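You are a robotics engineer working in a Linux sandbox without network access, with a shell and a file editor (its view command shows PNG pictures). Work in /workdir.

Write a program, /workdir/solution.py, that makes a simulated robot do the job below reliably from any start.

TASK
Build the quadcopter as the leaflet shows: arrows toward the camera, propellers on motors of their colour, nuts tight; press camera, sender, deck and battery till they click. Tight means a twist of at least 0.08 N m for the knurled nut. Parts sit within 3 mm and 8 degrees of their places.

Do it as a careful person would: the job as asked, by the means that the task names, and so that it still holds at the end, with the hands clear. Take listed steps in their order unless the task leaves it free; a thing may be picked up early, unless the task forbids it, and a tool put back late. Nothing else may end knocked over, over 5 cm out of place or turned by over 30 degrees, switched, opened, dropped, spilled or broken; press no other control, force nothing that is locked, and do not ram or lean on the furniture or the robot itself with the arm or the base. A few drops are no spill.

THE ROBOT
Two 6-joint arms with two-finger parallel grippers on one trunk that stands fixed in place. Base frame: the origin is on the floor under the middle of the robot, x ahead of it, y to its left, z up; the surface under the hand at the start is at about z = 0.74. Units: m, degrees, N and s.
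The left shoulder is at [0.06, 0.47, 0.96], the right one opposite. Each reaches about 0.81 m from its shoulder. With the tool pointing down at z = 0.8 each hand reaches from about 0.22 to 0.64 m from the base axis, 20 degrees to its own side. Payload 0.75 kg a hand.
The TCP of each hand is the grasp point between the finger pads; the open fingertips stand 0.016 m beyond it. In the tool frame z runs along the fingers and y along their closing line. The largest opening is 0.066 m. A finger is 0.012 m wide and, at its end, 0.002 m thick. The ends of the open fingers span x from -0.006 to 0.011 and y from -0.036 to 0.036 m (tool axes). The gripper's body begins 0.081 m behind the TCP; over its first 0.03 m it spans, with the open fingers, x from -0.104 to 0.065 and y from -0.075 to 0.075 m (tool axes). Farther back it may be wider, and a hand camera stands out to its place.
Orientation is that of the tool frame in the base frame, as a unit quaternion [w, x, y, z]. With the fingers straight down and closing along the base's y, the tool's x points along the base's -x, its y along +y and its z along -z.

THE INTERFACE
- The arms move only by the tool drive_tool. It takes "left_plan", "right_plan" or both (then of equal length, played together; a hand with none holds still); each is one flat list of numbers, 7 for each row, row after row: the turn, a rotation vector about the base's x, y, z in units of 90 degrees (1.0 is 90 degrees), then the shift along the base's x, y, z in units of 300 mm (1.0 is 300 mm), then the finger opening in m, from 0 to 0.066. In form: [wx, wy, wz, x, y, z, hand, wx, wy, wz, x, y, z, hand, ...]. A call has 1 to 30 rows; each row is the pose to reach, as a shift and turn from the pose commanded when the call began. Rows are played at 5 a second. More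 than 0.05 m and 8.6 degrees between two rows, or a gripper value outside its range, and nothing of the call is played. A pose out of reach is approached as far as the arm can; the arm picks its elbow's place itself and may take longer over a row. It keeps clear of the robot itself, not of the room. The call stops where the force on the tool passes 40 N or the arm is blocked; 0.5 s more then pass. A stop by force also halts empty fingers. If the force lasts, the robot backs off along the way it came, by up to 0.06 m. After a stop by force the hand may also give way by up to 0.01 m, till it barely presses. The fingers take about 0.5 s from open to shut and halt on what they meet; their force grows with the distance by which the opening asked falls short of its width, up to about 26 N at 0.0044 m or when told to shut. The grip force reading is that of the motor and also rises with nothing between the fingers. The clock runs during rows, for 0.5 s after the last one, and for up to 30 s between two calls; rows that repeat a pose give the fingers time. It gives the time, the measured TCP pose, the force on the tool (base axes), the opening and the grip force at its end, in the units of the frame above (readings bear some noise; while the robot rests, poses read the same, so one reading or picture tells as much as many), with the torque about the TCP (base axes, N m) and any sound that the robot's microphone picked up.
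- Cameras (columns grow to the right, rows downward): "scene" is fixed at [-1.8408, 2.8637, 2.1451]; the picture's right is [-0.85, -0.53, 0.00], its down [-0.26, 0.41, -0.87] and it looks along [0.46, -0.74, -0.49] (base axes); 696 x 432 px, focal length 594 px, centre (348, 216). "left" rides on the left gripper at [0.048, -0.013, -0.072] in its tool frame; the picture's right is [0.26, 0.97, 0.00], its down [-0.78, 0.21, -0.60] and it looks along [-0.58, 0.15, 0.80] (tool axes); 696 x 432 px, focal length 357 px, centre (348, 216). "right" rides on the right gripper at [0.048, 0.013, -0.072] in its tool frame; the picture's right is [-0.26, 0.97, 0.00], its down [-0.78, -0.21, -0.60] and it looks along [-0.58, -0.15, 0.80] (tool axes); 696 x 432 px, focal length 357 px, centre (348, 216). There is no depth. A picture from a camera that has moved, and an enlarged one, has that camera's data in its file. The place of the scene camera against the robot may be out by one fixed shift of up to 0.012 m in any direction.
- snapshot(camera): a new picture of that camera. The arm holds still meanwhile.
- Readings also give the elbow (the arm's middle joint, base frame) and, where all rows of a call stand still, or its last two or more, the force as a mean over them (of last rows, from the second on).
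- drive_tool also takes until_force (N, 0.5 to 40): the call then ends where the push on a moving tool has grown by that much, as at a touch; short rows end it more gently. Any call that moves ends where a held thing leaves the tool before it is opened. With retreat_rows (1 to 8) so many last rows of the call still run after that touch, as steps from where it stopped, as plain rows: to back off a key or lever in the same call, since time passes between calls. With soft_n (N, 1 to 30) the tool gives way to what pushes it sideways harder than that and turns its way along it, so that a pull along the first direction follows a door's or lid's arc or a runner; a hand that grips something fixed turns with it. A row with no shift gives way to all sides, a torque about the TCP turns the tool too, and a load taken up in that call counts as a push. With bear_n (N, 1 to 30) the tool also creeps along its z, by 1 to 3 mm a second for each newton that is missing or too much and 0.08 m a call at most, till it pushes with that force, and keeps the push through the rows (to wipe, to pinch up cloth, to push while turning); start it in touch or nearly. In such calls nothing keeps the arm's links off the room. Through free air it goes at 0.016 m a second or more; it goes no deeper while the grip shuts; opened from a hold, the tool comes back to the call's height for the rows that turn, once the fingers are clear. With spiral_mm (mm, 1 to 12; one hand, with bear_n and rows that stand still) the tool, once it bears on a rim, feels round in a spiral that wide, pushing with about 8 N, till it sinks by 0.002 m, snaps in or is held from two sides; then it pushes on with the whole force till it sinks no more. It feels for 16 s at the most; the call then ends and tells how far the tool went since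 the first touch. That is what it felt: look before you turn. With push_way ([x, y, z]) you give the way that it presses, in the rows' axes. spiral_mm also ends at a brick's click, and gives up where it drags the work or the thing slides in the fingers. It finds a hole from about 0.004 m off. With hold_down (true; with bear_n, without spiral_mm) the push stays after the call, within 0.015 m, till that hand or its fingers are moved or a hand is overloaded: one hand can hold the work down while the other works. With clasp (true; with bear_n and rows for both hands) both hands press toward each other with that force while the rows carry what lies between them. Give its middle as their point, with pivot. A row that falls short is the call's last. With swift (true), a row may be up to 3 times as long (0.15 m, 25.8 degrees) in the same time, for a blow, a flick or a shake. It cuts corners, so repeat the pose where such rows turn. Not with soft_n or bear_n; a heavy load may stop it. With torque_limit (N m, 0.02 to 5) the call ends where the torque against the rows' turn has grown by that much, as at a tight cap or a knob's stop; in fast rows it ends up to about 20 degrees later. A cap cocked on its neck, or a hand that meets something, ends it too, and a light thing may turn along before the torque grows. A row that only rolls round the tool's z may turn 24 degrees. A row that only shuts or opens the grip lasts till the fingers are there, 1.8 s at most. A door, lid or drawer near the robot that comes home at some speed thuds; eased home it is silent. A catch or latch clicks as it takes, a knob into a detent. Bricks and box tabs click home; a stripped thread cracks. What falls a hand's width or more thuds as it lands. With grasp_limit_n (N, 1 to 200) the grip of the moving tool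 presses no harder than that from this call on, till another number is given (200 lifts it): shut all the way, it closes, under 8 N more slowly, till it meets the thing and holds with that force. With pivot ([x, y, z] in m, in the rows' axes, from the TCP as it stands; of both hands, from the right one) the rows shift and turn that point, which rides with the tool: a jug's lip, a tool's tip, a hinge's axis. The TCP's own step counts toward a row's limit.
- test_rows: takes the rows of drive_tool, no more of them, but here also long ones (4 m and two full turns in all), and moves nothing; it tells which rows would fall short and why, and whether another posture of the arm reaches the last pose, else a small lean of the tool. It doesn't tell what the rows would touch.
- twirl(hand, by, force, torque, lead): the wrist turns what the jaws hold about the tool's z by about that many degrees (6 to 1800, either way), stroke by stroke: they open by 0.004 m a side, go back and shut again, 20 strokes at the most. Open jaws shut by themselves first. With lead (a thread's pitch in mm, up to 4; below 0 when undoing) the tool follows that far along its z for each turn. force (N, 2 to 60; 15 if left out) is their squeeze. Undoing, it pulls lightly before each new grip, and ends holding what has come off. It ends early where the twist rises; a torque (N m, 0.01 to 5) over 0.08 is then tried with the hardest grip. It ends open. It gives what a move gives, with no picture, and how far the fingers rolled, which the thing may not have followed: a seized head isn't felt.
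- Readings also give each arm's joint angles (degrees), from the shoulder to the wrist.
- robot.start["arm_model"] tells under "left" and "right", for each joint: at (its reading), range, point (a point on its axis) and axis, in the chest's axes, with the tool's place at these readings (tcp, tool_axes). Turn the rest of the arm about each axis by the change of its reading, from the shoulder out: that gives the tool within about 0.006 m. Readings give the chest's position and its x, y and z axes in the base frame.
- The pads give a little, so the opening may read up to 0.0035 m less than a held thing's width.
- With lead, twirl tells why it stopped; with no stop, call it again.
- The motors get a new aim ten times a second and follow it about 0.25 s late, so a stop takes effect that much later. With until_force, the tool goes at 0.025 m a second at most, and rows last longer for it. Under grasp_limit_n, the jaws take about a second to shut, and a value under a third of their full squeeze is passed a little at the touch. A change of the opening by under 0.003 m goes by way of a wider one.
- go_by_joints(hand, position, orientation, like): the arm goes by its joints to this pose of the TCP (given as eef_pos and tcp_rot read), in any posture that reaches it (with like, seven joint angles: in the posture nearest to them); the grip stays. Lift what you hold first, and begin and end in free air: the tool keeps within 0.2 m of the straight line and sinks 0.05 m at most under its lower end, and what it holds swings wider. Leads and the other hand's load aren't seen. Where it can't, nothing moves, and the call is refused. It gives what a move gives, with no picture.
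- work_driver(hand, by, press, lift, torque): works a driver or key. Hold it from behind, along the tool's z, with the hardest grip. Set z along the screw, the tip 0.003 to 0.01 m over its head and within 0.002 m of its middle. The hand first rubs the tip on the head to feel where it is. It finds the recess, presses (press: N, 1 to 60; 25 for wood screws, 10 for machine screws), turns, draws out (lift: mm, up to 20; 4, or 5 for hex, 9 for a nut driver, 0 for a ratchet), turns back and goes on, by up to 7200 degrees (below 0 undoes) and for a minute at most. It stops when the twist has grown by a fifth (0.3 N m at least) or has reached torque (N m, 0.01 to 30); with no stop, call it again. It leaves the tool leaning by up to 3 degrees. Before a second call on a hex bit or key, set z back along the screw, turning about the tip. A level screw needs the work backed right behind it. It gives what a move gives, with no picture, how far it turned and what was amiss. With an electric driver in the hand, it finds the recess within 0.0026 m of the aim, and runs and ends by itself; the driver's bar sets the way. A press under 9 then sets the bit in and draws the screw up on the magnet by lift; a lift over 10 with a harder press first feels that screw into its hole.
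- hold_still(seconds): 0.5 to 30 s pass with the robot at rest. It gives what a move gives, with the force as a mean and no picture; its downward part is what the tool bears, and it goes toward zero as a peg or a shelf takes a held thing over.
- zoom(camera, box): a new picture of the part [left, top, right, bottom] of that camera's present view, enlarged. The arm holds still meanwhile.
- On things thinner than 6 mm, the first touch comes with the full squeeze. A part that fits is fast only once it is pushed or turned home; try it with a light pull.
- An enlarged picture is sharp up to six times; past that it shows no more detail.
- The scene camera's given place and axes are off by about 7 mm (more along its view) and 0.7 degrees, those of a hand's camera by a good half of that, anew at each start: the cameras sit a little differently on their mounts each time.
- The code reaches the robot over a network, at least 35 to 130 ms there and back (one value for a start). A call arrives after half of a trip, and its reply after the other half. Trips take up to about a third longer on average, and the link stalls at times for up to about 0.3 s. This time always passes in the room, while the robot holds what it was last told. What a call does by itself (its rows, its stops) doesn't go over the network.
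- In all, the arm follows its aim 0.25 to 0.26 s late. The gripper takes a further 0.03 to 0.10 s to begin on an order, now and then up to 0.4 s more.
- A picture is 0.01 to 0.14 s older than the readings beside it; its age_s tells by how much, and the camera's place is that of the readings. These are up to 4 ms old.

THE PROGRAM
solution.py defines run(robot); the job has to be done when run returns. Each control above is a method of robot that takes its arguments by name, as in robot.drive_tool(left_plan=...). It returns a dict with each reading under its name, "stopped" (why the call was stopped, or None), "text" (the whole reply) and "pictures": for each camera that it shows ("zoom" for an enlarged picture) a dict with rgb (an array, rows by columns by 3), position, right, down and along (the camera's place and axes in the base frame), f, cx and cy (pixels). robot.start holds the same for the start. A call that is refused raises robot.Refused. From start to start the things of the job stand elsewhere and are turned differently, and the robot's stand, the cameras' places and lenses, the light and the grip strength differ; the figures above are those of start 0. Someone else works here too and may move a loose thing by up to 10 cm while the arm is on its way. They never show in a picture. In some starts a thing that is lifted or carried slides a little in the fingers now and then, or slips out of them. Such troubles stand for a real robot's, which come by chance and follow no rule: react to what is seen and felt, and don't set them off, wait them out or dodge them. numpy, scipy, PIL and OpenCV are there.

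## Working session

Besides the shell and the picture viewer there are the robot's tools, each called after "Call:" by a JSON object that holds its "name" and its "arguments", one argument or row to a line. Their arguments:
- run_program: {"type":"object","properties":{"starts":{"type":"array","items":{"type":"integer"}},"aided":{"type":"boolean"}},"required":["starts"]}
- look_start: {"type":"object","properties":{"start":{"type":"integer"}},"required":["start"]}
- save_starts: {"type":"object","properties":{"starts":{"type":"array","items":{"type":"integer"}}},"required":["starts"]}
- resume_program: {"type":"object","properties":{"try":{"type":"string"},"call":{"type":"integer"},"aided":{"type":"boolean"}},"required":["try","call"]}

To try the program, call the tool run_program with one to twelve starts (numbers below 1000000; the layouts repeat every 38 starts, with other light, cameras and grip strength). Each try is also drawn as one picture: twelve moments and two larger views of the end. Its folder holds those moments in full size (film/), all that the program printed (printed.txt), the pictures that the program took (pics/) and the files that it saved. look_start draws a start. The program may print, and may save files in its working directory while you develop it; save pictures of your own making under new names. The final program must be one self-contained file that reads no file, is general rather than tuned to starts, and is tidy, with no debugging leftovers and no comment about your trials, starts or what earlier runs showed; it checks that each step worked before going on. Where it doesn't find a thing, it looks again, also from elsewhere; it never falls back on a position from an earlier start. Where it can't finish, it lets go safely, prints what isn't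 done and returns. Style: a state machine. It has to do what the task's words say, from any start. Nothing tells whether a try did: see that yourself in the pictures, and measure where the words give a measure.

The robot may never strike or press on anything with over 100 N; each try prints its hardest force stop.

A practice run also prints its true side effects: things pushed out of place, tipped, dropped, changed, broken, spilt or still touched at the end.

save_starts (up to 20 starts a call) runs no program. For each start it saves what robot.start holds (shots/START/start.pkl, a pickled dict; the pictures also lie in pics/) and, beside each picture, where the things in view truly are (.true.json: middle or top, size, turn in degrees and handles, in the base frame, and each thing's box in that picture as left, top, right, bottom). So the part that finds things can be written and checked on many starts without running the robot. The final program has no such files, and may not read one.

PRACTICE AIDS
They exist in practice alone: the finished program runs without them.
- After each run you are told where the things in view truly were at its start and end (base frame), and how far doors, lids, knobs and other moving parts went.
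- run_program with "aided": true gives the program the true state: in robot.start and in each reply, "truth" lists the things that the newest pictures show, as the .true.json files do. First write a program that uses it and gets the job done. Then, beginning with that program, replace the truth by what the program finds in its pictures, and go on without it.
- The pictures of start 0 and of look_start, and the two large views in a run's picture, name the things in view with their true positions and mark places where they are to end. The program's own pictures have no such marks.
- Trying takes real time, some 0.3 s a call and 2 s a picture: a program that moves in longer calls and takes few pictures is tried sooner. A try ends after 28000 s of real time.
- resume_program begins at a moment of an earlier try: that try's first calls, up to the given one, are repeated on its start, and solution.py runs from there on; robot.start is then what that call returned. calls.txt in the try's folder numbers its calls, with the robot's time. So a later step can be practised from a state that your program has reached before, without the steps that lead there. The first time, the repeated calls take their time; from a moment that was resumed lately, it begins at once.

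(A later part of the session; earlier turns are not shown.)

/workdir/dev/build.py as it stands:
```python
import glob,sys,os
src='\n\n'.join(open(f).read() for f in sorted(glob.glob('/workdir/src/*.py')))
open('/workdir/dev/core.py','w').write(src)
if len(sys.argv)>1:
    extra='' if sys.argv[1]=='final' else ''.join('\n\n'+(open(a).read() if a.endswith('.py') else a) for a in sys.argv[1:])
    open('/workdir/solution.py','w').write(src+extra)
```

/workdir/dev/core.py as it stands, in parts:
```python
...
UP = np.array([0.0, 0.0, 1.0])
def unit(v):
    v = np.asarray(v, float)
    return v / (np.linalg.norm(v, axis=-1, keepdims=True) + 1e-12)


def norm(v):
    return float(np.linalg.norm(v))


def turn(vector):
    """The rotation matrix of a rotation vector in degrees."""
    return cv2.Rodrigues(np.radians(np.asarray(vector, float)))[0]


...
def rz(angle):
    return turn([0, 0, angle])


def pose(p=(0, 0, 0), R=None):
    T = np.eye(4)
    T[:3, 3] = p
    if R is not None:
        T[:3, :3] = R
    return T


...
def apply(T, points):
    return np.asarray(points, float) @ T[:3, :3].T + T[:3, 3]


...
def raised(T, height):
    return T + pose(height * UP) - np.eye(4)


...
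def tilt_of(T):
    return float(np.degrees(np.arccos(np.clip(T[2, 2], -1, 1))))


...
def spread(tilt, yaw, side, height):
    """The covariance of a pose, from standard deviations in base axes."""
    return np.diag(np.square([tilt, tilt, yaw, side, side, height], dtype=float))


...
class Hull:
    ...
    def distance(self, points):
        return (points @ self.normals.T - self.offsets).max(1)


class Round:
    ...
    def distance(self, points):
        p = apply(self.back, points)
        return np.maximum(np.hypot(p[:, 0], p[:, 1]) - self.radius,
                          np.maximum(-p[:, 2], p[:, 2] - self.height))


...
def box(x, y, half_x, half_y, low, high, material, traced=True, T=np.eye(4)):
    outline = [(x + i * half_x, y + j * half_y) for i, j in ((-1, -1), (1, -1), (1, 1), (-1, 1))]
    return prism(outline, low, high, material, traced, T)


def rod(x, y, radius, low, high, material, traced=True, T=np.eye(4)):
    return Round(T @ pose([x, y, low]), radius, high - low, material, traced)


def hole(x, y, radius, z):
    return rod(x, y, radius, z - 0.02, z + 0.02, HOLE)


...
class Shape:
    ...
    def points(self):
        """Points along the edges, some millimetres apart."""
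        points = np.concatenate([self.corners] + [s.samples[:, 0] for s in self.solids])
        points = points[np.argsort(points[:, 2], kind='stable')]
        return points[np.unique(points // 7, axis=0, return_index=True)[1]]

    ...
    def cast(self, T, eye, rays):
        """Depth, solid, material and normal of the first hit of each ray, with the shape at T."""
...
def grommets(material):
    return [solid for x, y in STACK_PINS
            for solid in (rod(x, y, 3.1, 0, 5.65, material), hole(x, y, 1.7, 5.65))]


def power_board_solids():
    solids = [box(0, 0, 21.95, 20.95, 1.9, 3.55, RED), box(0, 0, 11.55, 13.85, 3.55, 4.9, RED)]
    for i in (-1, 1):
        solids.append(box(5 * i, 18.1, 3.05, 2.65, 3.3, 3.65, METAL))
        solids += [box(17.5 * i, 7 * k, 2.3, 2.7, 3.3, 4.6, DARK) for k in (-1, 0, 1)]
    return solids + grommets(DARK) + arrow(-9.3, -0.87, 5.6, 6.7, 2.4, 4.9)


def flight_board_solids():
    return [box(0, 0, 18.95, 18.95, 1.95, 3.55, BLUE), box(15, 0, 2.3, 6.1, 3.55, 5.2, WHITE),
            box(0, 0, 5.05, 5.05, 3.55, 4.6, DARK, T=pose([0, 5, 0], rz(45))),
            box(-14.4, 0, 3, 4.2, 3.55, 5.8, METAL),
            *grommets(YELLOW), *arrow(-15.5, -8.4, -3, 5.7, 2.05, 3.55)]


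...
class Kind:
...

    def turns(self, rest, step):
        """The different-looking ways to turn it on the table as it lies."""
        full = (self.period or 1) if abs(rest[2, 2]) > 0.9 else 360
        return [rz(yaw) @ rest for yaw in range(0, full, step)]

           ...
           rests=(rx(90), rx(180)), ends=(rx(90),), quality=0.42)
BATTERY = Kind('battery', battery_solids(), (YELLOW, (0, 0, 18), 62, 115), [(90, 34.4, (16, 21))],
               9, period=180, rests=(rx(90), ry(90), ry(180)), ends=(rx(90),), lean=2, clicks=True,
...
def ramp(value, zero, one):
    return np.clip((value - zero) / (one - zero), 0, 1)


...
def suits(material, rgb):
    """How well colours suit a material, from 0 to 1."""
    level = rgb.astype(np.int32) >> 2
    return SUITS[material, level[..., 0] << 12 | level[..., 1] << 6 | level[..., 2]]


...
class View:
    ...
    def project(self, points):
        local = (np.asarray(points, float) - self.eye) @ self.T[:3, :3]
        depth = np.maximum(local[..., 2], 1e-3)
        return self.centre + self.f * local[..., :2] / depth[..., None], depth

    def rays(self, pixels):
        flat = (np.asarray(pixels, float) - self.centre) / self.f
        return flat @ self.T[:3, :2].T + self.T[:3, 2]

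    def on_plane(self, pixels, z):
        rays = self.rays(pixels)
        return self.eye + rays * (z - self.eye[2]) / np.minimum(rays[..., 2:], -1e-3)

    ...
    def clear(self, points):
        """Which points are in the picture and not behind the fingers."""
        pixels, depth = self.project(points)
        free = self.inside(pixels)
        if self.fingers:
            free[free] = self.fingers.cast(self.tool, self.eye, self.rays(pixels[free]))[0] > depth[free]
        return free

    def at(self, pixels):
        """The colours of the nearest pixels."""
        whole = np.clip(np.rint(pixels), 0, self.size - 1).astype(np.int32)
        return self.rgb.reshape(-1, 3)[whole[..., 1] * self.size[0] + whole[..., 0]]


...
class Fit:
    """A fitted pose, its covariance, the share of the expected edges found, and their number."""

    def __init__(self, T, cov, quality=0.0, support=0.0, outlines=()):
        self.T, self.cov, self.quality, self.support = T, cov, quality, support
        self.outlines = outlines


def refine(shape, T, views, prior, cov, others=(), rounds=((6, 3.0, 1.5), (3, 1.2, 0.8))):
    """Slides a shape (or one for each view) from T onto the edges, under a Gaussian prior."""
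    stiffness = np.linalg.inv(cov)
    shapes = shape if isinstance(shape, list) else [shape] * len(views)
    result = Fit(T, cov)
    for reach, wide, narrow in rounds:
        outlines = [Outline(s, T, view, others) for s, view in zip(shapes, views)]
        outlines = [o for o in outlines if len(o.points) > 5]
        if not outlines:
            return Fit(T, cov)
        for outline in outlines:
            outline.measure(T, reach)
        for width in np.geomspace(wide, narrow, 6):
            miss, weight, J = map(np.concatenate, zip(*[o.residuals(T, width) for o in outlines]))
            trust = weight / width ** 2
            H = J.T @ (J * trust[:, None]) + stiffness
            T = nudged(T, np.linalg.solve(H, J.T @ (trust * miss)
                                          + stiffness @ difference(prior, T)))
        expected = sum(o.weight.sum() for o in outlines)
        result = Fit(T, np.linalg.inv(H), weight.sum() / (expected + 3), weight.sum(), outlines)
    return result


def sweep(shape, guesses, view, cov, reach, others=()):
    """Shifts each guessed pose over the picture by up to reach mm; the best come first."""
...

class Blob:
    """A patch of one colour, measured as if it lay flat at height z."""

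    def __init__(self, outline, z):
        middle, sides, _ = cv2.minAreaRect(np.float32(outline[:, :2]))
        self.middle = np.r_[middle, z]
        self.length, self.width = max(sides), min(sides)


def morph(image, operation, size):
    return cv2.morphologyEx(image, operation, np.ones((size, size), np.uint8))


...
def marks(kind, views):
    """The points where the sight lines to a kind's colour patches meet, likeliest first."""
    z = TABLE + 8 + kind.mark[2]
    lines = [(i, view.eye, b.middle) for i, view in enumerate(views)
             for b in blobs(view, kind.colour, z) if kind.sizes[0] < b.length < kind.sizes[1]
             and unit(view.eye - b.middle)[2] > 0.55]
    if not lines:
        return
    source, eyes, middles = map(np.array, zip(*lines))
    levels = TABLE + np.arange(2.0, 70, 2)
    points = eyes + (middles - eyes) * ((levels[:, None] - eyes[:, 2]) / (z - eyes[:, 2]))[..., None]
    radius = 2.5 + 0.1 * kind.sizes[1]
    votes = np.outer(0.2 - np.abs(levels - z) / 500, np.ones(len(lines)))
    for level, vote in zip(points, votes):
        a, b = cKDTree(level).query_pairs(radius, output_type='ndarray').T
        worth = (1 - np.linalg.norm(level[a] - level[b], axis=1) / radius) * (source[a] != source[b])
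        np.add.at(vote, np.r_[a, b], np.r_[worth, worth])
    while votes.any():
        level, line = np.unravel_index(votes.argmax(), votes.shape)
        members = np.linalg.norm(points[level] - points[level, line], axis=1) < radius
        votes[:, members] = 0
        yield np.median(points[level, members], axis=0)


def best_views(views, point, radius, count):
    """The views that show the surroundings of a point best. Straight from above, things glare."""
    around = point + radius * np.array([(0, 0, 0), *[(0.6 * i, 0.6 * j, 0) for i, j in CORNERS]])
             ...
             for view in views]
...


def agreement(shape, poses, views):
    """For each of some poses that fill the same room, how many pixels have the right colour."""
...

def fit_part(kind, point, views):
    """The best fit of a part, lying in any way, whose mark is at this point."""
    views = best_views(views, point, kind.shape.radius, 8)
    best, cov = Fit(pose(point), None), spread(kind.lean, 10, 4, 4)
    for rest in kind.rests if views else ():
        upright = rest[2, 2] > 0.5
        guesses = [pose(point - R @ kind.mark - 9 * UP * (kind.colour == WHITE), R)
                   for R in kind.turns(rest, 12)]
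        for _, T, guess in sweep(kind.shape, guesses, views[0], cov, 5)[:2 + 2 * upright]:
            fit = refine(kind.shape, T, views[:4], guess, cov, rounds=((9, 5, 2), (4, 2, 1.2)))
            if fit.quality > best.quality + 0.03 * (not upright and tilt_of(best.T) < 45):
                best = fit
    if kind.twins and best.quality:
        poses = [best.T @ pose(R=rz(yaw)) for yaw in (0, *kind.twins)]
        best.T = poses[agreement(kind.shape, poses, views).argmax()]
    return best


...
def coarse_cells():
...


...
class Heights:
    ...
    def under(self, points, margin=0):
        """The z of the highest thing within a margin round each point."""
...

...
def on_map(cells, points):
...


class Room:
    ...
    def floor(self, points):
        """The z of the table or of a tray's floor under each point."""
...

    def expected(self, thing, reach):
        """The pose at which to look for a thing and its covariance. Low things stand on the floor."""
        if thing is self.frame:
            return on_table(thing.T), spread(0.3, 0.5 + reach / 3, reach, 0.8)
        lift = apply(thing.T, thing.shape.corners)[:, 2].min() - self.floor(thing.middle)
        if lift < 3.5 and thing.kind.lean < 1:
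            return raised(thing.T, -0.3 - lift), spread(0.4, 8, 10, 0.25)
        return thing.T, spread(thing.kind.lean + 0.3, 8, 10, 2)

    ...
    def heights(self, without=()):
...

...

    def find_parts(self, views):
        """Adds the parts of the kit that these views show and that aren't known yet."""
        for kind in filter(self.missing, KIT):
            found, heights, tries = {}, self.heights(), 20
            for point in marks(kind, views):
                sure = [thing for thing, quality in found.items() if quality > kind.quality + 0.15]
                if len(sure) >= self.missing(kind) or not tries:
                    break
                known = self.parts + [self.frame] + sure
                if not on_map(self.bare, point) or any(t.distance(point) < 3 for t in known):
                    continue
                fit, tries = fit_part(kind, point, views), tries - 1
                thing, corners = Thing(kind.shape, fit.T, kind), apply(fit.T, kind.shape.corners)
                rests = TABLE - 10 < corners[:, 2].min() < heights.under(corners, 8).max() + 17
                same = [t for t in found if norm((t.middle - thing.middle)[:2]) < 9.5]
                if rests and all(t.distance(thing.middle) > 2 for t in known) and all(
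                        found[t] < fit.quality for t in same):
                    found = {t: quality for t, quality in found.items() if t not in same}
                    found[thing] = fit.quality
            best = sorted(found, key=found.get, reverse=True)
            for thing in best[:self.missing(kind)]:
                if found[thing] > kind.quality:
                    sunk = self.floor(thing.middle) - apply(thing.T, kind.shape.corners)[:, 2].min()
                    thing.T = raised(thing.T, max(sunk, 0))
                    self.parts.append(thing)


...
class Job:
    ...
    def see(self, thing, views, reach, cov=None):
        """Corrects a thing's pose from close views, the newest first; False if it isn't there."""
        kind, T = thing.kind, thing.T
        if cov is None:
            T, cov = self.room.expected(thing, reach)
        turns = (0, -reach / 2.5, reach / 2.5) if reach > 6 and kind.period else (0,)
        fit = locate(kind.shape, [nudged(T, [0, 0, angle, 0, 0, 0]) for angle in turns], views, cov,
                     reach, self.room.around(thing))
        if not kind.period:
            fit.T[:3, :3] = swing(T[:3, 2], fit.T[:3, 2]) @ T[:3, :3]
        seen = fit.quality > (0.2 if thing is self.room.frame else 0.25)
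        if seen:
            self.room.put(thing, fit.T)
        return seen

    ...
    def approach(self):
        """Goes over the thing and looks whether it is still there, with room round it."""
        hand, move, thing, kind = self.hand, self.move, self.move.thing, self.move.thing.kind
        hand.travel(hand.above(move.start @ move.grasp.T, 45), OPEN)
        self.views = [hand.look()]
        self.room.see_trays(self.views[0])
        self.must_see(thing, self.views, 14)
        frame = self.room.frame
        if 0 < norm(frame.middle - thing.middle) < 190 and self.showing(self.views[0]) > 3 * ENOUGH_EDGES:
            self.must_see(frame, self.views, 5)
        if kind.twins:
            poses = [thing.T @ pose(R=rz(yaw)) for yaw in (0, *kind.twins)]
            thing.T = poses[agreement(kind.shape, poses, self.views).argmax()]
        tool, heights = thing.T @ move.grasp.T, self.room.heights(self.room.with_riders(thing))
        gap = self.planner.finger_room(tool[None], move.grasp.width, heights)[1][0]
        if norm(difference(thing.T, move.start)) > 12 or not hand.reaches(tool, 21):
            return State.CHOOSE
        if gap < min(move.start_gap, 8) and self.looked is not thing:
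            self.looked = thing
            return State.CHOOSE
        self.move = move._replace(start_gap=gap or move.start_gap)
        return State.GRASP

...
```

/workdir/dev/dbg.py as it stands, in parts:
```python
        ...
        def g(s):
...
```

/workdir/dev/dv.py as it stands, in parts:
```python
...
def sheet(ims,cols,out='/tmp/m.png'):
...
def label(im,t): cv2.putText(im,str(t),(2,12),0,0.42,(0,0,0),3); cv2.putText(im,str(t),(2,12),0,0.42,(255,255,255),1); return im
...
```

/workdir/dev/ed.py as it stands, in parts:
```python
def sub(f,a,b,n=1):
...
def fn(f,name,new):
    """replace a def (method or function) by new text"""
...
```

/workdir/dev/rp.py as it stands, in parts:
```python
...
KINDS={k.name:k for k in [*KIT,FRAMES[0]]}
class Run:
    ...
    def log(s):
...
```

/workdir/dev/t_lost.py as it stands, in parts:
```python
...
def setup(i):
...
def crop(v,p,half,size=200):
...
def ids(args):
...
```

View /tmp/m.png

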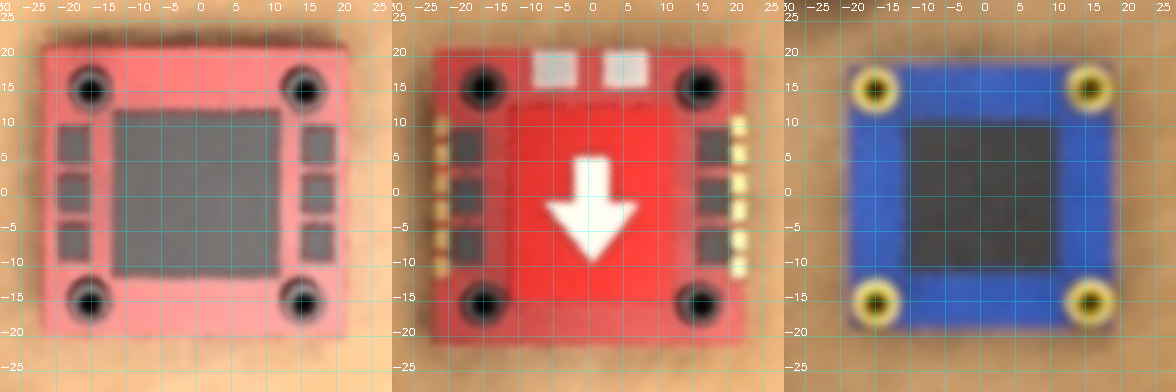

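```bash
cd /workdir/dev; cp -r ../src ../old/src_022; python - <<'E'
from ed import *
sub('c_',"for solid in (rod(x, y, 3.1, 0, 5.65, material), hole(x, y, 1.7, 5.65))]","for solid in (rod(x, y, 3.1, 0, 5.65, material), hole(x, y, 1.7, 0), hole(x, y, 1.7, 5.65))]")
sub('c_',"box(0, 0, 11.55, 13.85, 3.55, 4.9, RED)]","box(0, 0, 11.55, 13.85, 3.55, 4.9, RED),\n              box(0, 0, 12, 12, 0.1, 1.9, DARK)]")
sub('c_',"2.3, 2.7, 3.3, 4.6, DARK)","2.3, 2.7, 0.9, 4.6, DARK)")
sub('c_',"box(-14.4, 0, 3, 4.2, 3.55, 5.8, METAL),","box(-14.4, 0, 3, 4.2, 3.55, 5.8, METAL), box(0, 0, 11, 11, 0.1, 1.95, DARK),")
sub('c_',"(YELLOW, (0, 0, 18), 62, 115)","(YELLOW, (0, 0, 18), 36, 115)")
sub('d_',"""        self.outlines = outlines
""","""        self.evidence = support - 0.2 * support / (quality + 1e-9)
""")
sub('d_',"support=0.0, outlines=()):","support=0.0):")
sub('d_',"weight.sum(), outlines)","weight.sum())")
E
python build.py; grep -n "\.outlines" *.py ../src/*.py | head
cat > t_hyp.py <<'E'
from t_lost import *
def colour(shape,T,views):
    s=n=0
    for view in views:
        px=view.project(apply(T,shape.corners))[0]; g=np.stack(np.meshgrid(*np.linspace(px.min(0),px.max(0),40).T),-1); g=g[view.clear(view.on_plane(g,T[2,3]))]
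        m=shape.cast(T,view.eye,view.rays(g))[2]; t=m>METAL; s+=suits(m[t],view.at(g[t])).sum(); n+=t.sum()
    return s/(n+1)
def about(T,mid,vec): return pose(apply(T,mid),turn(vec)@T[:3,:3])@pose(-mid)
for i in ids(sys.argv[1:]):
    c,room,V,s=setup(i); kind=KINDS[c['kind']]; t=c['truth'][0]; p=np.array(t['centre'])*1e3; t0=time.time()
    ms=[m for m in marks(kind,V) if norm(m-p)<30]; point=ms[0] if ms else p
    views=best_views(V,point,kind.shape.radius,8); cov=spread(kind.lean,10,4,4); fits=[]
    for rest in kind.rests:
        guesses=[pose(point-R@(kind.mark if ms else kind.shape.middle)-9*UP*(kind.colour==WHITE and bool(ms)),R) for R in kind.turns(rest,12)]
        for _,T,guess in sweep(kind.shape,guesses,views[0],cov,5)[:2+2*(rest[2,2]>.5)]:
            fits.append(refine(kind.shape,T,views[:4],guess,cov,rounds=((9,5,2),(4,2,1.2))))
    fits.sort(key=lambda f:-f.quality); b=fits[0]; be=max(fits,key=lambda f:f.evidence); t1=time.time(); wide=[]
    for f in fits[:2]:
        for vec in [[0,0,0]]+[25*rz(a)[:,0] for a in range(0,360,90)]:
            T=about(f.T,kind.shape.middle,vec); wide.append(refine(kind.shape,T,views[:4],T,spread(20,10,5,5),rounds=((12,6,3),(7,3,1.5),(4,2,1.2))))
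    w=max(wide,key=lambda f:f.quality)
    d=lambda f:f'{tilt_of(f.T):3.0f} d{norm(apply(f.T,kind.shape.middle)-p):2.0f} q{f.quality:.2f} e{f.evidence:4.0f} c{colour(kind.shape,f.T,views[:4]):.2f}'
    print(f"{i:3d} {c['kind'][:7]:7s} {t.get('tilt',0):3d} m{len(ms)} v{len(views)}|",d(b),'|' if be is b else f'(ev {tilt_of(be.T):.0f})|',d(wide[0]),'|',d(w),flush=True)
E
(python t_hyp.py 0:50 > /tmp/a.txt 2>&1 & python t_hyp.py 50:101 > /tmp/b.txt 2>&1; wait); cat /tmp/a.txt /tmp/b.txt | sort -k2,2 -s | head -100
```

```text
models.py:42:            if not f.outlines: continue
models.py:44:            for ol in f.outlines:
t_thr.py:12:                if e.outlines and sum(o.weight.sum() for o in e.outlines)>30: E[k.name].append(e.quality)
  4 battery  90 m1 v4| 179 d21 q0.14 e -69 c0.39 | 179 d20 q0.15 e -66 c0.38 |   2 d20 q0.15 e -59 c0.39
  5 battery  90 m1 v4|  91 d 0 q0.54 e 486 c0.91 |  91 d 0 q0.54 e 495 c0.91 |  91 d 0 q0.56 e 506 c0.91
 11 battery  90 m1 v4|  88 d23 q0.16 e -52 c0.54 |  88 d26 q0.25 e  75 c0.53 |  88 d26 q0.25 e  75 c0.53
 12 battery 180 m1 v4| 180 d 4 q0.67 e 708 c0.95 | 180 d 4 q0.67 e 712 c0.95 | 180 d 4 q0.67 e 715 c0.95
 23 battery   0 m1 v3|   1 d 4 q0.67 e 435 c0.96 |   1 d 4 q0.66 e 426 c0.96 |   1 d 4 q0.67 e 438 c0.96
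 29 battery   0 m1 v4|   1 d 4 q0.49 e 339 c0.84 |   1 d 4 q0.50 e 344 c0.84 |   1 d 4 q0.50 e 344 c0.84
 40 battery   0 m1 v4|   0 d 5 q0.60 e 549 c0.93 |   0 d 5 q0.58 e 512 c0.93 |   0 d 5 q0.59 e 521 c0.93
 51 battery  19 m1 v3|  86 d18 q0.20 e  -0 c0.61 |  83 d19 q0.18 e -12 c0.65 | 160 d19 q0.25 e  27 c0.66
 89 battery  39 m1 v4|  11 d 7 q0.15 e -72 c0.69 (ev 87)|  24 d 9 q0.18 e -37 c0.71 |  98 d10 q0.31 e 155 c0.80
 15 blue pr 149 m1 v3|   1 d 7 q0.35 e 134 c0.74 |  31 d 6 q0.69 e 409 c0.92 |  31 d 6 q0.70 e 418 c0.92
 27 blue pr  24 m1 v4|   7 d 4 q0.57 e 615 c0.89 |  25 d 3 q0.84 e1064 c0.94 |  25 d 3 q0.84 e1072 c0.94
 47 blue pr  17 m1 v3|   5 d 6 q0.56 e 414 c0.87 |  18 d 6 q0.72 e 601 c0.87 |  18 d 6 q0.73 e 601 c0.87
 59 blue pr  27 m1 v4|   1 d 6 q0.27 e 108 c0.71 |  25 d 4 q0.64 e 723 c0.91 |  25 d 4 q0.64 e 726 c0.91
 88 blue pr  90 m1 v4|   0 d13 q0.21 e  13 c0.48 |  51 d12 q0.28 e 112 c0.65 |  92 d11 q0.47 e 362 c0.84
  8 camera   90 m1 v4|  90 d 2 q0.53 e 204 c0.77 |  83 d 3 q0.54 e 212 c0.81 |  83 d 3 q0.54 e 212 c0.81
  9 camera   90 m1 v4|  90 d 4 q0.77 e 335 c0.99 |  91 d 3 q0.76 e 332 c0.99 |  91 d 3 q0.77 e 339 c0.99
 10 camera   90 m1 v4|  90 d 3 q0.77 e 306 c0.99 |  90 d 3 q0.77 e 308 c0.99 |  90 d 3 q0.77 e 308 c0.99
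 21 camera    0 m1 v3|   0 d 5 q0.70 e 153 c0.93 |   1 d 5 q0.69 e 155 c0.93 |   1 d 5 q0.69 e 151 c0.93
 32 camera   90 m1 v2|  90 d 4 q0.58 e  73 c0.67 |  89 d 4 q0.56 e  74 c0.67 |  89 d 4 q0.58 e  76 c0.67
 44 camera    0 m3 v4|   0 d 6 q0.45 e 147 c0.80 |   1 d 6 q0.45 e 145 c0.79 |   2 d 6 q0.45 e 147 c0.79
 62 camera   90 m1 v4|   0 d11 q0.25 e  31 c0.51 |   8 d11 q0.28 e  45 c0.51 |  53 d 5 q0.41 e 127 c0.75
 63 camera   90 m1 v4|  90 d 4 q0.69 e 290 c0.88 (ev 90)|  91 d 4 q0.69 e 291 c0.88 |  91 d 4 q0.69 e 291 c0.88
 95 camera    0 m1 v4|   0 d10 q0.67 e 277 c0.92 (ev 0)|   0 d10 q0.67 e 278 c0.93 |   0 d10 q0.68 e 280 c0.92
 61 deck      0 m1 v4|   1 d 2 q0.52 e1341 c0.93 |   1 d 2 q0.52 e1325 c0.94 |   1 d 2 q0.52 e1372 c0.94
 91 deck      0 m0 v3| 179 d 8 q0.68 e 121 c0.66 (ev 0)| 180 d 9 q0.66 e 119 c0.66 | 176 d 9 q0.68 e 119 c0.62
  0 flight  180 m1 v4| 179 d 1 q0.49 e 624 c0.81 | 179 d 1 q0.48 e 605 c0.81 | 178 d 1 q0.49 e 612 c0.81
  1 flight    0 m1 v4|   1 d 0 q0.36 e 385 c0.68 |   4 d 1 q0.35 e 370 c0.69 |   4 d 1 q0.36 e 379 c0.69
 19 flight    5 m1 v4|   2 d 5 q0.35 e 308 c0.67 |   7 d 5 q0.35 e 309 c0.71 |   7 d 5 q0.35 e 313 c0.71
 26 flight   16 m2 v3|   2 d 3 q0.30 e 180 c0.69 |  16 d 3 q0.43 e 413 c0.73 |  16 d 3 q0.43 e 413 c0.73
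 42 flight    0 m2 v3|   0 d 5 q0.46 e 415 c0.76 |   1 d 5 q0.46 e 419 c0.76 |   1 d 5 q0.47 e 425 c0.76
 58 flight    0 m3 v4|   0 d 4 q0.35 e 373 c0.65 |   1 d 4 q0.34 e 361 c0.65 |   1 d 4 q0.34 e 364 c0.65
 69 flight  160 m1 v4| 178 d 2 q0.38 e 412 c0.74 | 159 d 2 q0.53 e 703 c0.83 | 159 d 2 q0.53 e 706 c0.82
 98 flight    0 m1 v3|   1 d 9 q0.54 e 608 c0.80 (ev 1)|   1 d 9 q0.54 e 608 c0.81 |   1 d 9 q0.54 e 610 c0.81
 22 green p  32 m1 v4|   1 d 6 q0.29 e 140 c0.76 |  33 d 6 q0.54 e 573 c0.94 |  33 d 6 q0.54 e 576 c0.94
 28 green p   0 m1 v4|   0 d 5 q0.71 e 686 c0.98 (ev 0)|   1 d 5 q0.70 e 683 c0.98 |   1 d 5 q0.71 e 688 c0.98
 43 green p 167 m1 v4|   3 d 8 q0.43 e 403 c0.91 |  14 d 8 q0.47 e 487 c0.94 |  14 d 8 q0.48 e 489 c0.94
 56 green p 180 m1 v4|   0 d 3 q0.76 e 906 c0.96 |   1 d 3 q0.76 e 885 c0.96 |   1 d 3 q0.76 e 894 c0.96
 92 green p  13 m1 v4|   3 d 9 q0.39 e 171 c0.78 |  14 d11 q0.58 e 325 c0.91 |  14 d11 q0.59 e 327 c0.90
  2 nut      90 m0 v4|  90 d 2 q0.60 e 121 c0.00 (ev 180)|  91 d 2 q0.59 e 122 c0.00 |  91 d 2 q0.62 e 135 c0.00
  3 nut     180 m1 v4|   0 d 1 q0.73 e 213 c0.00 |   2 d 1 q0.73 e 211 c0.00 |   2 d 1 q0.73 e 211 c0.00
 13 nut       0 m1 v3|   0 d 4 q0.75 e 163 c0.00 |   3 d 4 q0.75 e 167 c0.00 |   3 d 4 q0.76 e 167 c0.00
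 16 nut       0 m1 v3|   0 d 4 q0.73 e 160 c0.00 (ev 180)|   3 d 4 q0.73 e 161 c0.00 |   2 d 4 q0.73 e 163 c0.00
 24 nut       0 m0 v4|   0 d 6 q0.70 e 199 c0.00 (ev 180)|   3 d 6 q0.71 e 203 c0.00 |   3 d 6 q0.71 e 203 c0.00
 25 nut       0 m1 v2|   0 d 7 q0.71 e  82 c0.00 |   1 d 7 q0.71 e  81 c0.00 |   1 d 7 q0.72 e  82 c0.00
 30 nut       0 m1 v4|   0 d 4 q0.79 e 231 c0.00 |   1 d 4 q0.79 e 231 c0.00 |   1 d 4 q0.79 e 231 c0.00
 33 nut       0 m1 v4|   0 d 5 q0.75 e 211 c0.00 (ev 180)|   3 d 4 q0.75 e 212 c0.00 |   4 d 5 q0.76 e 214 c0.00
 38 nut       0 m1 v4|   0 d 7 q0.66 e 185 c0.00 |   2 d 7 q0.66 e 185 c0.00 |   2 d 7 q0.66 e 186 c0.00
 39 nut       0 m1 v3|   0 d 7 q0.67 e 143 c0.00 |   1 d 7 q0.67 e 144 c0.00 |   1 d 7 q0.67 e 144 c0.00
 41 nut      90 m0 v4|  90 d 5 q0.67 e 135 c0.00 (ev 180)|  96 d 6 q0.70 e 138 c0.00 |  92 d 6 q0.71 e 135 c0.00
 49 nut     180 m1 v3|   0 d 1 q0.67 e 112 c0.00 |   8 d 0 q0.71 e 122 c0.00 |   8 d 0 q0.71 e 122 c0.00
 55 nut       0 m1 v4|   0 d 6 q0.79 e 213 c0.00 |   2 d 6 q0.79 e 212 c0.00 |   2 d 6 q0.79 e 214 c0.00
 60 nut       0 m1 v4|   0 d 2 q0.57 e 138 c0.00 |   4 d 2 q0.58 e 141 c0.00 |   6 d 2 q0.59 e 142 c0.00
 67 nut      90 m0 v4|  90 d 2 q0.63 e 154 c0.00 |  88 d 2 q0.63 e 158 c0.00 |  88 d 2 q0.63 e 158 c0.00
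 68 nut     180 m1 v4|   0 d 2 q0.73 e 210 c0.00 |   3 d 2 q0.73 e 213 c0.00 |   4 d 2 q0.73 e 212 c0.00
 76 nut      90 m1 v4|   0 d29 q0.54 e 131 c0.00 |   4 d29 q0.55 e 136 c0.00 |   4 d29 q0.55 e 136 c0.00
 77 nut     180 m1 v4|   0 d 4 q0.80 e 236 c0.00 |   5 d 4 q0.80 e 239 c0.00 |   3 d 3 q0.82 e 245 c0.00
 90 nut       0 m1 v2|   0 d 7 q0.69 e  85 c0.00 (ev 180)|   1 d 8 q0.69 e  85 c0.00 |   2 d 8 q0.70 e  84 c0.00
 99 nut       0 m1 v4|   0 d 9 q0.71 e 192 c0.00 |   1 d 9 q0.72 e 193 c0.00 |   1 d 9 q0.72 e 193 c0.00
100 nut       0 m1 v4|   0 d10 q0.70 e 199 c0.00 |   2 d10 q0.70 e 196 c0.00 |   2 d10 q0.70 e 196 c0.00
  6 power b  18 m1 v4|   4 d 4 q0.29 e 254 c0.73 |  18 d 4 q0.43 e 675 c0.79 |  17 d 4 q0.44 e 700 c0.79
 53 power b   0 m1 v4|   0 d 4 q0.42 e 645 c0.78 |   0 d 4 q0.42 e 646 c0.78 |   0 d 4 q0.42 e 647 c0.78
 78 power b   0 m1 v4|   1 d 7 q0.39 e 558 c0.76 |   2 d 7 q0.38 e 533 c0.76 |   2 d 7 q0.39 e 534 c0.76
 79 power b 180 m1 v4| 179 d 3 q0.57 e1022 c0.83 | 179 d 3 q0.57 e1019 c0.83 | 179 d 3 q0.57 e1035 c0.83
 80 power b   0 m1 v4|   1 d 4 q0.47 e 771 c0.79 |   1 d 4 q0.47 e 769 c0.79 |   1 d 4 q0.47 e 769 c0.79
 18 sender   93 m1 v4|  90 d 3 q0.51 e 118 c0.92 |  91 d 3 q0.52 e 127 c0.91 |  91 d 3 q0.52 e 127 c0.91
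 31 sender    0 m1 v4|   0 d 3 q0.68 e 347 c0.82 (ev 0)|   1 d 3 q0.67 e 349 c0.83 |   1 d 3 q0.67 e 349 c0.83
 45 sender   73 m2 v4|  90 d 5 q0.32 e  86 c0.80 |  72 d 3 q0.52 e 219 c0.85 |  72 d 3 q0.52 e 222 c0.85
 54 sender    0 m1 v4|   0 d 3 q0.59 e 285 c0.66 |   0 d 3 q0.58 e 281 c0.66 |   0 d 3 q0.58 e 280 c0.67
 81 sender   90 m1 v4|  91 d 4 q0.61 e 310 c0.71 |  91 d 4 q0.61 e 307 c0.71 |  91 d 4 q0.61 e 310 c0.71
 94 sender    0 m1 v4|   0 d10 q0.72 e 391 c0.91 |   0 d10 q0.72 e 384 c0.92 |   0 d10 q0.72 e 389 c0.91
 17 spacer  158 m1 v4|   3 d 4 q0.34 e 233 c0.83 |  22 d 4 q0.63 e 736 c0.92 |  22 d 4 q0.63 e 738 c0.92
 36 spacer  180 m1 v4|   1 d 4 q0.65 e 740 c0.99 (ev 1)|   1 d 4 q0.65 e 751 c0.99 |   1 d 4 q0.65 e 751 c0.99
 37 spacer  180 m1 v4|   0 d 6 q0.53 e 459 c0.76 |   1 d 6 q0.53 e 458 c0.76 |   1 d 6 q0.53 e 458 c0.76
 52 spacer   39 m1 v4|   1 d 4 q0.24 e  77 c0.76 |  39 d 5 q0.71 e 861 c0.96 |  39 d 5 q0.71 e 874 c0.97
 97 spacer    0 m1 v3|   0 d 9 q0.70 e 632 c0.98 |   1 d 9 q0.68 e 600 c0.97 |   1 d 9 q0.68 e 599 c0.98
 14 standof   0 m1 v4|   0 d 4 q0.79 e 255 c0.85 |   1 d 5 q0.78 e 251 c0.85 |   1 d 5 q0.78 e 253 c0.85
 20 standof   0 m3 v4|   0 d 4 q0.56 e 156 c0.79 |   0 d 4 q0.55 e 153 c0.79 |   0 d 4 q0.56 e 156 c0.79
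 34 standof   0 m1 v4|   0 d 6 q0.55 e 112 c0.86 |   5 d 4 q0.54 e 109 c0.89 |   5 d 4 q0.54 e 109 c0.89
 35 standof   0 m1 v4|   0 d 3 q0.75 e 276 c0.84 |   1 d 3 q0.76 e 277 c0.84 |   1 d 3 q0.76 e 279 c0.84
 46 standof  90 m1 v4|  90 d 6 q0.60 e 175 c0.93 |  90 d 6 q0.60 e 175 c0.93 |  90 d 6 q0.61 e 177 c0.93
 48 standof   0 m1 v3|   1 d 5 q0.71 e 200 c0.98 |   1 d 5 q0.71 e 203 c0.98 |   1 d 5 q0.71 e 203 c0.98
 50 standof   0 m1 v3|   1 d 5 q0.58 e 135 c0.74 |   4 d 5 q0.60 e 144 c0.72 |   3 d 5 q0.66 e 144 c0.75
 57 standof   0 m1 v3|   0 d 6 q0.68 e 188 c0.87 |   1 d 6 q0.73 e 208 c0.87 |   1 d 6 q0.73 e 208 c0.87
 65 standof  90 m1 v4|  90 d 4 q0.56 e 169 c0.99 (ev 90)|  91 d 3 q0.58 e 179 c0.99 |  89 d 3 q0.59 e 182 c0.99
 66 standof  90 m1 v4|  90 d 5 q0.61 e 165 c0.93 |  90 d 5 q0.61 e 161 c0.93 |  89 d 5 q0.61 e 161 c0.93
 93 standof   0 m1 v4|   1 d 9 q0.40 e  98 c0.70 |   4 d 8 q0.46 e 123 c0.70 |   4 d 8 q0.46 e 123 c0.70
 96 standof  33 m1 v4|   1 d14 q0.35 e  66 c0.62 |  33 d 9 q0.65 e 213 c0.94 |  33 d 9 q0.67 e 213 c0.95
```

```bash
cd /workdir/dev; python - <<'E'
from ed import *
fn('f_','fit_part','''
def fit_part(kind, point, anchor, views):
    """The best fit of a part, lying or leaning in any way, whose anchor is at this point."""
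    views = best_views(views, point, kind.shape.radius, 8)
    fits, cov = [Fit(pose(point), None)], spread(kind.lean, 10, 4, 4)
    for rest in kind.rests if views else ():
        guesses = [pose(point - R @ anchor, R) for R in kind.turns(rest, 12)]
        for _, T, guess in sweep(kind.shape, guesses, views[0], cov, 6)[:4 if rest[2, 2] > 0.5 else 2]:
            fits.append(refine(kind.shape, T, views[:4], guess, cov, rounds=((9, 5, 2), (4, 2, 1.2))))
    fits.sort(key=lambda fit: -fit.quality - 0.03 * (tilt_of(fit.T) < 45))
    best = fits[0]
    for fit in fits[:3] if best.quality else ():
        for _ in range(3):
            before, fit = fit, refine(kind.shape, fit.T, views[:4], fit.T, spread(20, 10, 5, 5),
                                      rounds=((16, 8, 3), (7, 3, 1.5), (4, 2, 1.2)))
            if fit.quality < before.quality + 0.02:
                break
        if kind.slant(fit.T) > 9 and fit.quality > best.quality + 0.03:
            best = fit
    if kind.twins and best.quality:
        best.T = true_twin(kind, best.T, views)
    return best
''')
sub('f_','''def fit_part(''','''def true_twin(kind, T, views):
    """The one among the poses with the same outline whose colours suit the views."""
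    poses = [T @ pose(R=rz(yaw)) for yaw in (0, *kind.twins)]
    return poses[agreement(kind.shape, poses, views).argmax()]


def fit_part(''')
sub('k_','''            poses = [thing.T @ pose(R=rz(yaw)) for yaw in (0, *kind.twins)]
            thing.T = poses[agreement(kind.shape, poses, self.views).argmax()]
''','''            thing.T = true_twin(kind, thing.T, self.views)
''')
sub('f_',"yield np.median(points[level, members], axis=0)","yield np.median(points[level, members], axis=0) - 9 * UP * (kind.colour == WHITE), kind.mark")
sub('c_','''    def turns(self''','''    def slant(self, T):
        """The angle between a pose and the nearest way of lying."""
        return np.degrees(np.arccos(min(((T @ self.symmetries)[:, 2, :3] @ self.rest(T)[2]).max(), 1)))

    def turns(self''')
sub('h_','''    def find_parts(''','''    def strangers(self, kind, views):
        """Points over the free floor where all views show edges, likeliest first."""
        cells = coarse_cells()
        cells[..., 2] = self.floor(cells) + 10
        seen, busy = np.zeros((2, *cells.shape[:2]))
        for view in views:
            free = view.clear(cells) & (unit(view.eye - cells)[..., 2] > 0.6)
            edges = cv2.blur(np.float32(morph(view.rgb, cv2.MORPH_GRADIENT, 3).max(2) > 24), (23, 23))
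            columns, rows = view.project(cells[free])[0].astype(int).T
            seen[free] += 1
            busy[free] += np.log(0.03 + edges[rows, columns])
        busy = np.exp((busy - 1) / (seen + 0.3)) * on_map(self.bare, cells)
        busy *= self.heights().under(cells, 6) < cells[..., 2] - 5
        for _ in range(4):
            point = cells.reshape(-1, 3)[busy.argmax()]
            busy[np.linalg.norm(cells - point, axis=-1) < 20] = 0
            yield point, kind.shape.middle

    def find_parts(''')
sub('h_',"for point in marks(kind, views):","for point, anchor in itertools.chain(marks(kind, views), self.strangers(kind, views)):")
sub('h_',"fit_part(kind, point, views), tries - 1","fit_part(kind, point, anchor, views), tries - 1")
E
python build.py; python - <<'E' 2>&1 | head -40
from t_lost import *
for i in (2,41,67,76,62,24,4,11):
    c,room,V,s=setup(i); k=KINDS[c['kind']]; p=np.array(c['truth'][0]['centre'])*1e3
    print(i,c['kind'],'marks',[(m-p).round().tolist() for m,_ in marks(k,V) if norm(m-p)<40],end=' ')
    for m,a in room.strangers(k,V):
        f=fit_part(k,m,a,V); print(f'| {norm((m-p)[:2]):.0f} q{f.quality:.2f} t{tilt_of(f.T):.0f}',end=' ')
    print()
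E
```

```text
2 nut marks [] | 2 q0.60 t90 | 175 q0.43 t17 | 84 q0.40 t101 | 131 q0.36 t126 
41 nut marks [] | 6 q0.67 t90 | 191 q0.59 t90 | 132 q0.58 t90 | 163 q0.44 t53 
67 nut marks [] | 3 q0.62 t90 | 45 q0.35 t18 | 42 q0.34 t0 | 58 q0.35 t90 
76 nut marks [[28.0, 7.0, 4.0]] | 3 q0.55 t90 | 238 q0.58 t90 | 174 q0.31 t57 | 179 q0.31 t51 
62 camera marks [[-11.0, 10.0, -4.0]] | 3 q0.68 t90 | 81 q0.17 t0 | 93 q0.07 t0 | 107 q0.10 t16 
24 nut marks [] | 191 q0.48 t58 | 227 q0.57 t90 | 159 q0.39 t79 | 42 q0.34 t89 
4 battery marks [[1.0, 2.0, 20.0]] | 194 q0.01 t0 | 132 q0.00 t0 | 111 q0.01 t1 | 131 q0.01 t0 
11 battery marks [[2.0, -2.0, 26.0]] | 268 q0.01 t0 | 198 q0.00 t0 | 119 q0.07 t24 | 169 q0.01 t0 
```

```bash
cd /workdir/dev; python - <<'E'
from ed import *
sub('f_',"def fit_part(kind, point, anchor, views):","def fit_part(kind, point, views):")
sub('f_',"whose anchor is at","whose mark is at")
sub('f_',"        guesses = [pose(point - R @ anchor, R) for R in kind.turns(rest, 12)]\n","""        below = TOP_ONLY.get(kind.colour, 0) * np.ptp(kind.shape.solids[0].corners @ rest[2]) / 2
        guesses = [pose(point - R @ kind.mark - below * UP, R) for R in kind.turns(rest, 12)]
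""")
sub('f_'," - 9 * UP * (kind.colour == WHITE), kind.mark","")
sub('f_',"class Blob:","TOP_ONLY = {WHITE: 0.9, YELLOW: 0.5}  # how far a colour shows on a part's top face alone\n\n\nclass Blob:")
sub('c_',"(YELLOW, (0, 0, 18), 36, 115)","(YELLOW, (0, 0, 15), 36, 115)")
sub('h_',"yield point, kind.shape.middle","yield point")
sub('h_',"for point, anchor in","for point in")
sub('h_',"fit_part(kind, point, anchor, views)","fit_part(kind, point, views)")
sub('h_',"            point = cells.reshape(-1, 3)[busy.argmax()]\n","            point = cells.reshape(-1, 3)[busy.argmax()]; self.dbg = busy.max(), seen.ravel()[busy.argmax()]\n")
E
python build.py; python - <<'E' 2>&1 | head -40
from t_lost import *
ims=[]
for i in (2,41,67,76,62,24):
    c,room,V,s=setup(i); k=KINDS[c['kind']]; p=np.array(c['truth'][0]['centre'])*1e3
    print(i,c['kind'],end=' ')
    for m in room.strangers(k,V):
        f=fit_part(k,m,V); print(f'| {norm((m-p)[:2]):.0f} b{room.dbg[0]:.2f} n{room.dbg[1]:.0f} q{f.quality:.2f} e{f.evidence:.0f} t{tilt_of(f.T):.0f}',end=' ')
        ims.append(label(crop((best_views(V,m,10,1) or V)[0],m,30,130),f'{i} {f.quality:.2f}'))
    print()
sheet(ims,8)
E
```

```text
2 nut | 2 b0.62 n4 q0.56 e177 t151 | 175 b0.34 n2 q0.46 e51 t76 | 84 b0.32 n3 q0.34 e40 t0 | 131 b0.31 n3 q0.30 e37 t25 
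41 nut | 6 b0.59 n4 q0.67 e134 t90 | 191 b0.42 n1 q0.63 e22 t90 | 132 b0.36 n1 q0.56 e6 t90 | 163 b0.27 n3 q0.32 e25 t58 
67 nut | 3 b0.57 n4 q0.49 e86 t90 | 45 b0.35 n4 q0.32 e46 t0 | 42 b0.34 n4 q0.42 e87 t10 | 58 b0.28 n4 q0.42 e79 t100 
76 nut | 3 b0.56 n4 q0.49 e79 t90 | 238 b0.41 n1 q0.61 e42 t110 | 174 b0.37 n2 q0.35 e13 t129 | 179 b0.36 n2 q0.33 e19 t132 
62 camera | 3 b0.52 n4 q0.68 e305 t90 | 81 b0.38 n3 q0.16 e-16 t0 | 93 b0.38 n3 q0.08 e-54 t0 | 107 b0.32 n2 q0.07 e-40 t0 
24 nut | 191 b0.36 n2 q0.43 e24 t134 | 227 b0.36 n1 q0.49 e27 t0 | 159 b0.34 n3 q0.34 e47 t90 | 42 b0.33 n4 q0.40 e64 t90 
```

View /tmp/m.png

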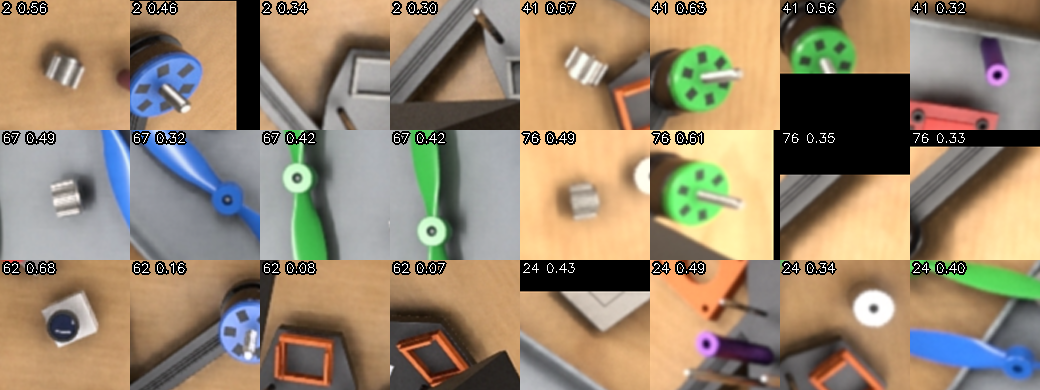

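```bash
cd /workdir/dev; python - <<'E'
from ed import *
sub('f_',"def fit_part(kind, point, views):","def fit_part(kind, point, marked, views):")
sub('f_',"whose mark is at","whose mark or middle is at")
sub('f_',"""        guesses = [pose(point - R @ kind.mark - below * UP, R) for R in kind.turns(rest, 12)]
""","""        guesses = [pose(point - (R @ kind.mark + below * UP if marked else R @ kind.shape.middle), R)
                   for R in kind.turns(rest, 12)]
""")
fn('h_','strangers','''
    def strangers(self, views):
        """Points over the free floor where all views show edges, likeliest first."""
        cells = coarse_cells().reshape(-1, 3)
        cells[:, 2] = self.floor(cells) + 10
        cells = cells[(self.heights().under(cells, 6) < cells[:, 2] - 5) & (on_map(self.bare, cells) > 0)]
        seen, busy = np.zeros((2, len(cells)))
        for view in views:
            free = view.clear(cells) & (unit(view.eye - cells)[:, 2] > 0.6)
            edges = cv2.blur(np.float32(morph(view.rgb, cv2.MORPH_GRADIENT, 3).max(2) > 24), (23, 23))
            columns, rows = view.project(cells[free])[0].astype(int).T
            seen[free] += 1
            busy[free] += np.log(0.03 + edges[rows, columns])
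        busy = np.exp((busy - 1) / (seen + 0.3)) * (seen > 1)
        while busy.max() > 0.44:
            point = cells[busy.argmax()]
            busy[np.linalg.norm(cells - point, axis=1) < 20] = 0
            yield point
''')
sub('h_',"for point in itertools.chain(marks(kind, views), self.strangers(kind, views)):","""sources = (marks(kind, views), True), (self.strangers(views), False)
            for point, marked in ((point, marked) for points, marked in sources for point in points):""")
sub('h_',"fit_part(kind, point, views)","fit_part(kind, point, marked, views)")
sub('h_',"""        if lift < 3.5 and thing.kind.lean < 1:
            return raised(thing.T, -0.3 - lift), spread(0.4, 8, 10, 0.25)
        return thing.T, spread(thing.kind.lean + 0.3, 8, 10, 2)""","""        lean = 5 if thing.kind.slant(thing.T) > 6 else thing.kind.lean
        if lift < 3.5 and lean < 1:
            return raised(thing.T, -0.3 - lift), spread(0.4 + doubt / 2, 8, 10, 0.25 + doubt)
        return thing.T, spread(lean + 0.3 + doubt / 2, 8, 10, 2 + doubt / 2)""")
sub('h_',"def expected(self, thing, reach):","def expected(self, thing, reach, view):")
sub('h_',"""Low things stand on the floor.\"\"\"
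""","""Low things stand on the floor.
        The more the tool leans, the less well its pose is known.\"\"\"
        doubt = 2.5 * ramp(180 - tilt_of(view.tool), 20, 50)
""")
sub('k_',"self.room.expected(thing, reach)","self.room.expected(thing, reach, views[0])")
E
python build.py; (python t_lost.py 0:50 > /tmp/a.txt 2>&1 & python t_lost.py 50:101 > /tmp/b.txt 2>&1; wait); head -30 /tmp/a.txt /tmp/b.txt
```

```text
==> /tmp/a.txt <==
3 nut tilt 180 away 2 seen 4 -> [(1, 0)] 1s
15 blue propeller tilt 149 away 123 seen 2 -> [(6, 31)] 1s
24 nut tilt 0 away 5 seen 4 -> [] 1s
43 green propeller tilt 167 away 42 seen 4 -> [(8, 14)] 3s
45 sender tilt 73 away 70 seen 4 -> [] 3s
49 nut tilt 180 away 110 seen 3 -> [(1, 0)] 1s
ok 43 of 49

==> /tmp/b.txt <==
56 green propeller tilt 180 away 46 seen 4 -> [(3, 0)] 1s
68 nut tilt 180 away 1 seen 4 -> [(2, 0)] 1s
77 nut tilt 180 away 5 seen 4 -> [(4, 0)] 2s
88 blue propeller tilt 90 away 82 seen 3 -> [(12, 53)] 2s
89 battery tilt 39 away 35 seen 4 -> [] 1s
91 deck tilt 0 away 127 seen 3 -> [(20, 170)] 6s
ok 32 of 38
```

```bash
cd /workdir/dev; python - <<'E' 2>&1 | head -40
from t_lost import *
for i in (45,):
    c,room,V,s=setup(i); k=KINDS[c['kind']]; p=np.array(c['truth'][0]['centre'])*1e3
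    for m in marks(k,V):
        if norm(m-p)<50:
            f=fit_part(k,m,True,V); mid=apply(f.T,k.shape.middle); print((m-p).round(),f.quality,tilt_of(f.T),[(t.kind.name,round(t.distance(m),1),round(t.distance(mid),1)) for t in room.parts if t.distance(m)<10])
def about(T,mid,vec): return pose(apply(T,mid),turn(vec)@T[:3,:3])@pose(-mid)
for i in (89,88):
    c,room,V,s=setup(i); kind=KINDS[c['kind']]; p=np.array(c['truth'][0]['centre'])*1e3; print(c['truth'])
    point=[m for m in marks(kind,V) if norm(m-p)<40][0]; print(point-p); views=best_views(V,point,kind.shape.radius,8); cov=spread(20,10,5,5); t0=time.time()
    for rest in kind.rests[:3]:
        G=[pose(point-R@kind.shape.middle-(7*UP if i==89 else 0),R) for R in [rz(y)@turn(35*rz(a)[:,0])@rest for y in range(0,180,12) for a in range(0,360,90)]]
        for sc,T,g in sweep(kind.shape,G,views[0],cov,8)[:3]:
            for _ in range(2): f=refine(kind.shape,T,views[:4],T,cov,rounds=((16,8,3),(7,3,1.5),(4,2,1.2))); T=f.T
            print(f'{sc:.2f} {tilt_of(g):.0f}->{tilt_of(f.T):.0f} q{f.quality:.2f}',end=' | ')
        print(time.time()-t0)
E
```

```text
[ -3. -17.   7.] 0.5219123817865233 72.18987541418129 [('deck', np.float64(3.6), np.float64(1.9))]
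[ -4. -18.   5.] 0.5248560435912515 72.1994339792962 [('deck', np.float64(1.6), np.float64(1.9))]
[{'name': 'yellow flight battery', 'centre': [0.484, -0.035, 0.774], 'size': [0.035, 0.072, 0.03], 'yaw': 85.0, 'tilt': 39, 'foot_top_z': [0.74, 0.809]}]
[6.63 7.22 8.  ]
0.50 35->40 q0.52 | 0.41 35->37 q0.12 | 0.30 35->26 q0.16 | 0.9065549373626709
0.42 90->95 q0.14 | 0.37 90->82 q0.31 | 0.37 55->53 q0.14 | 1.819918155670166
0.39 90->87 q0.12 | 0.36 90->83 q0.27 | 0.30 90->87 q0.10 | 2.793844699859619
[{'name': 'blue propeller', 'centre': [0.437, -0.377, 0.751], 'size': [0.127, 0.014, 0.008], 'yaw': -96.0, 'tilt': 90, 'foot_top_z': [0.744, 0.758]}]
[11.82  4.11 -1.  ]
0.49 35->92 q0.46 | 0.36 35->92 q0.47 | 0.32 35->24 q0.25 | 1.0122740268707275
```

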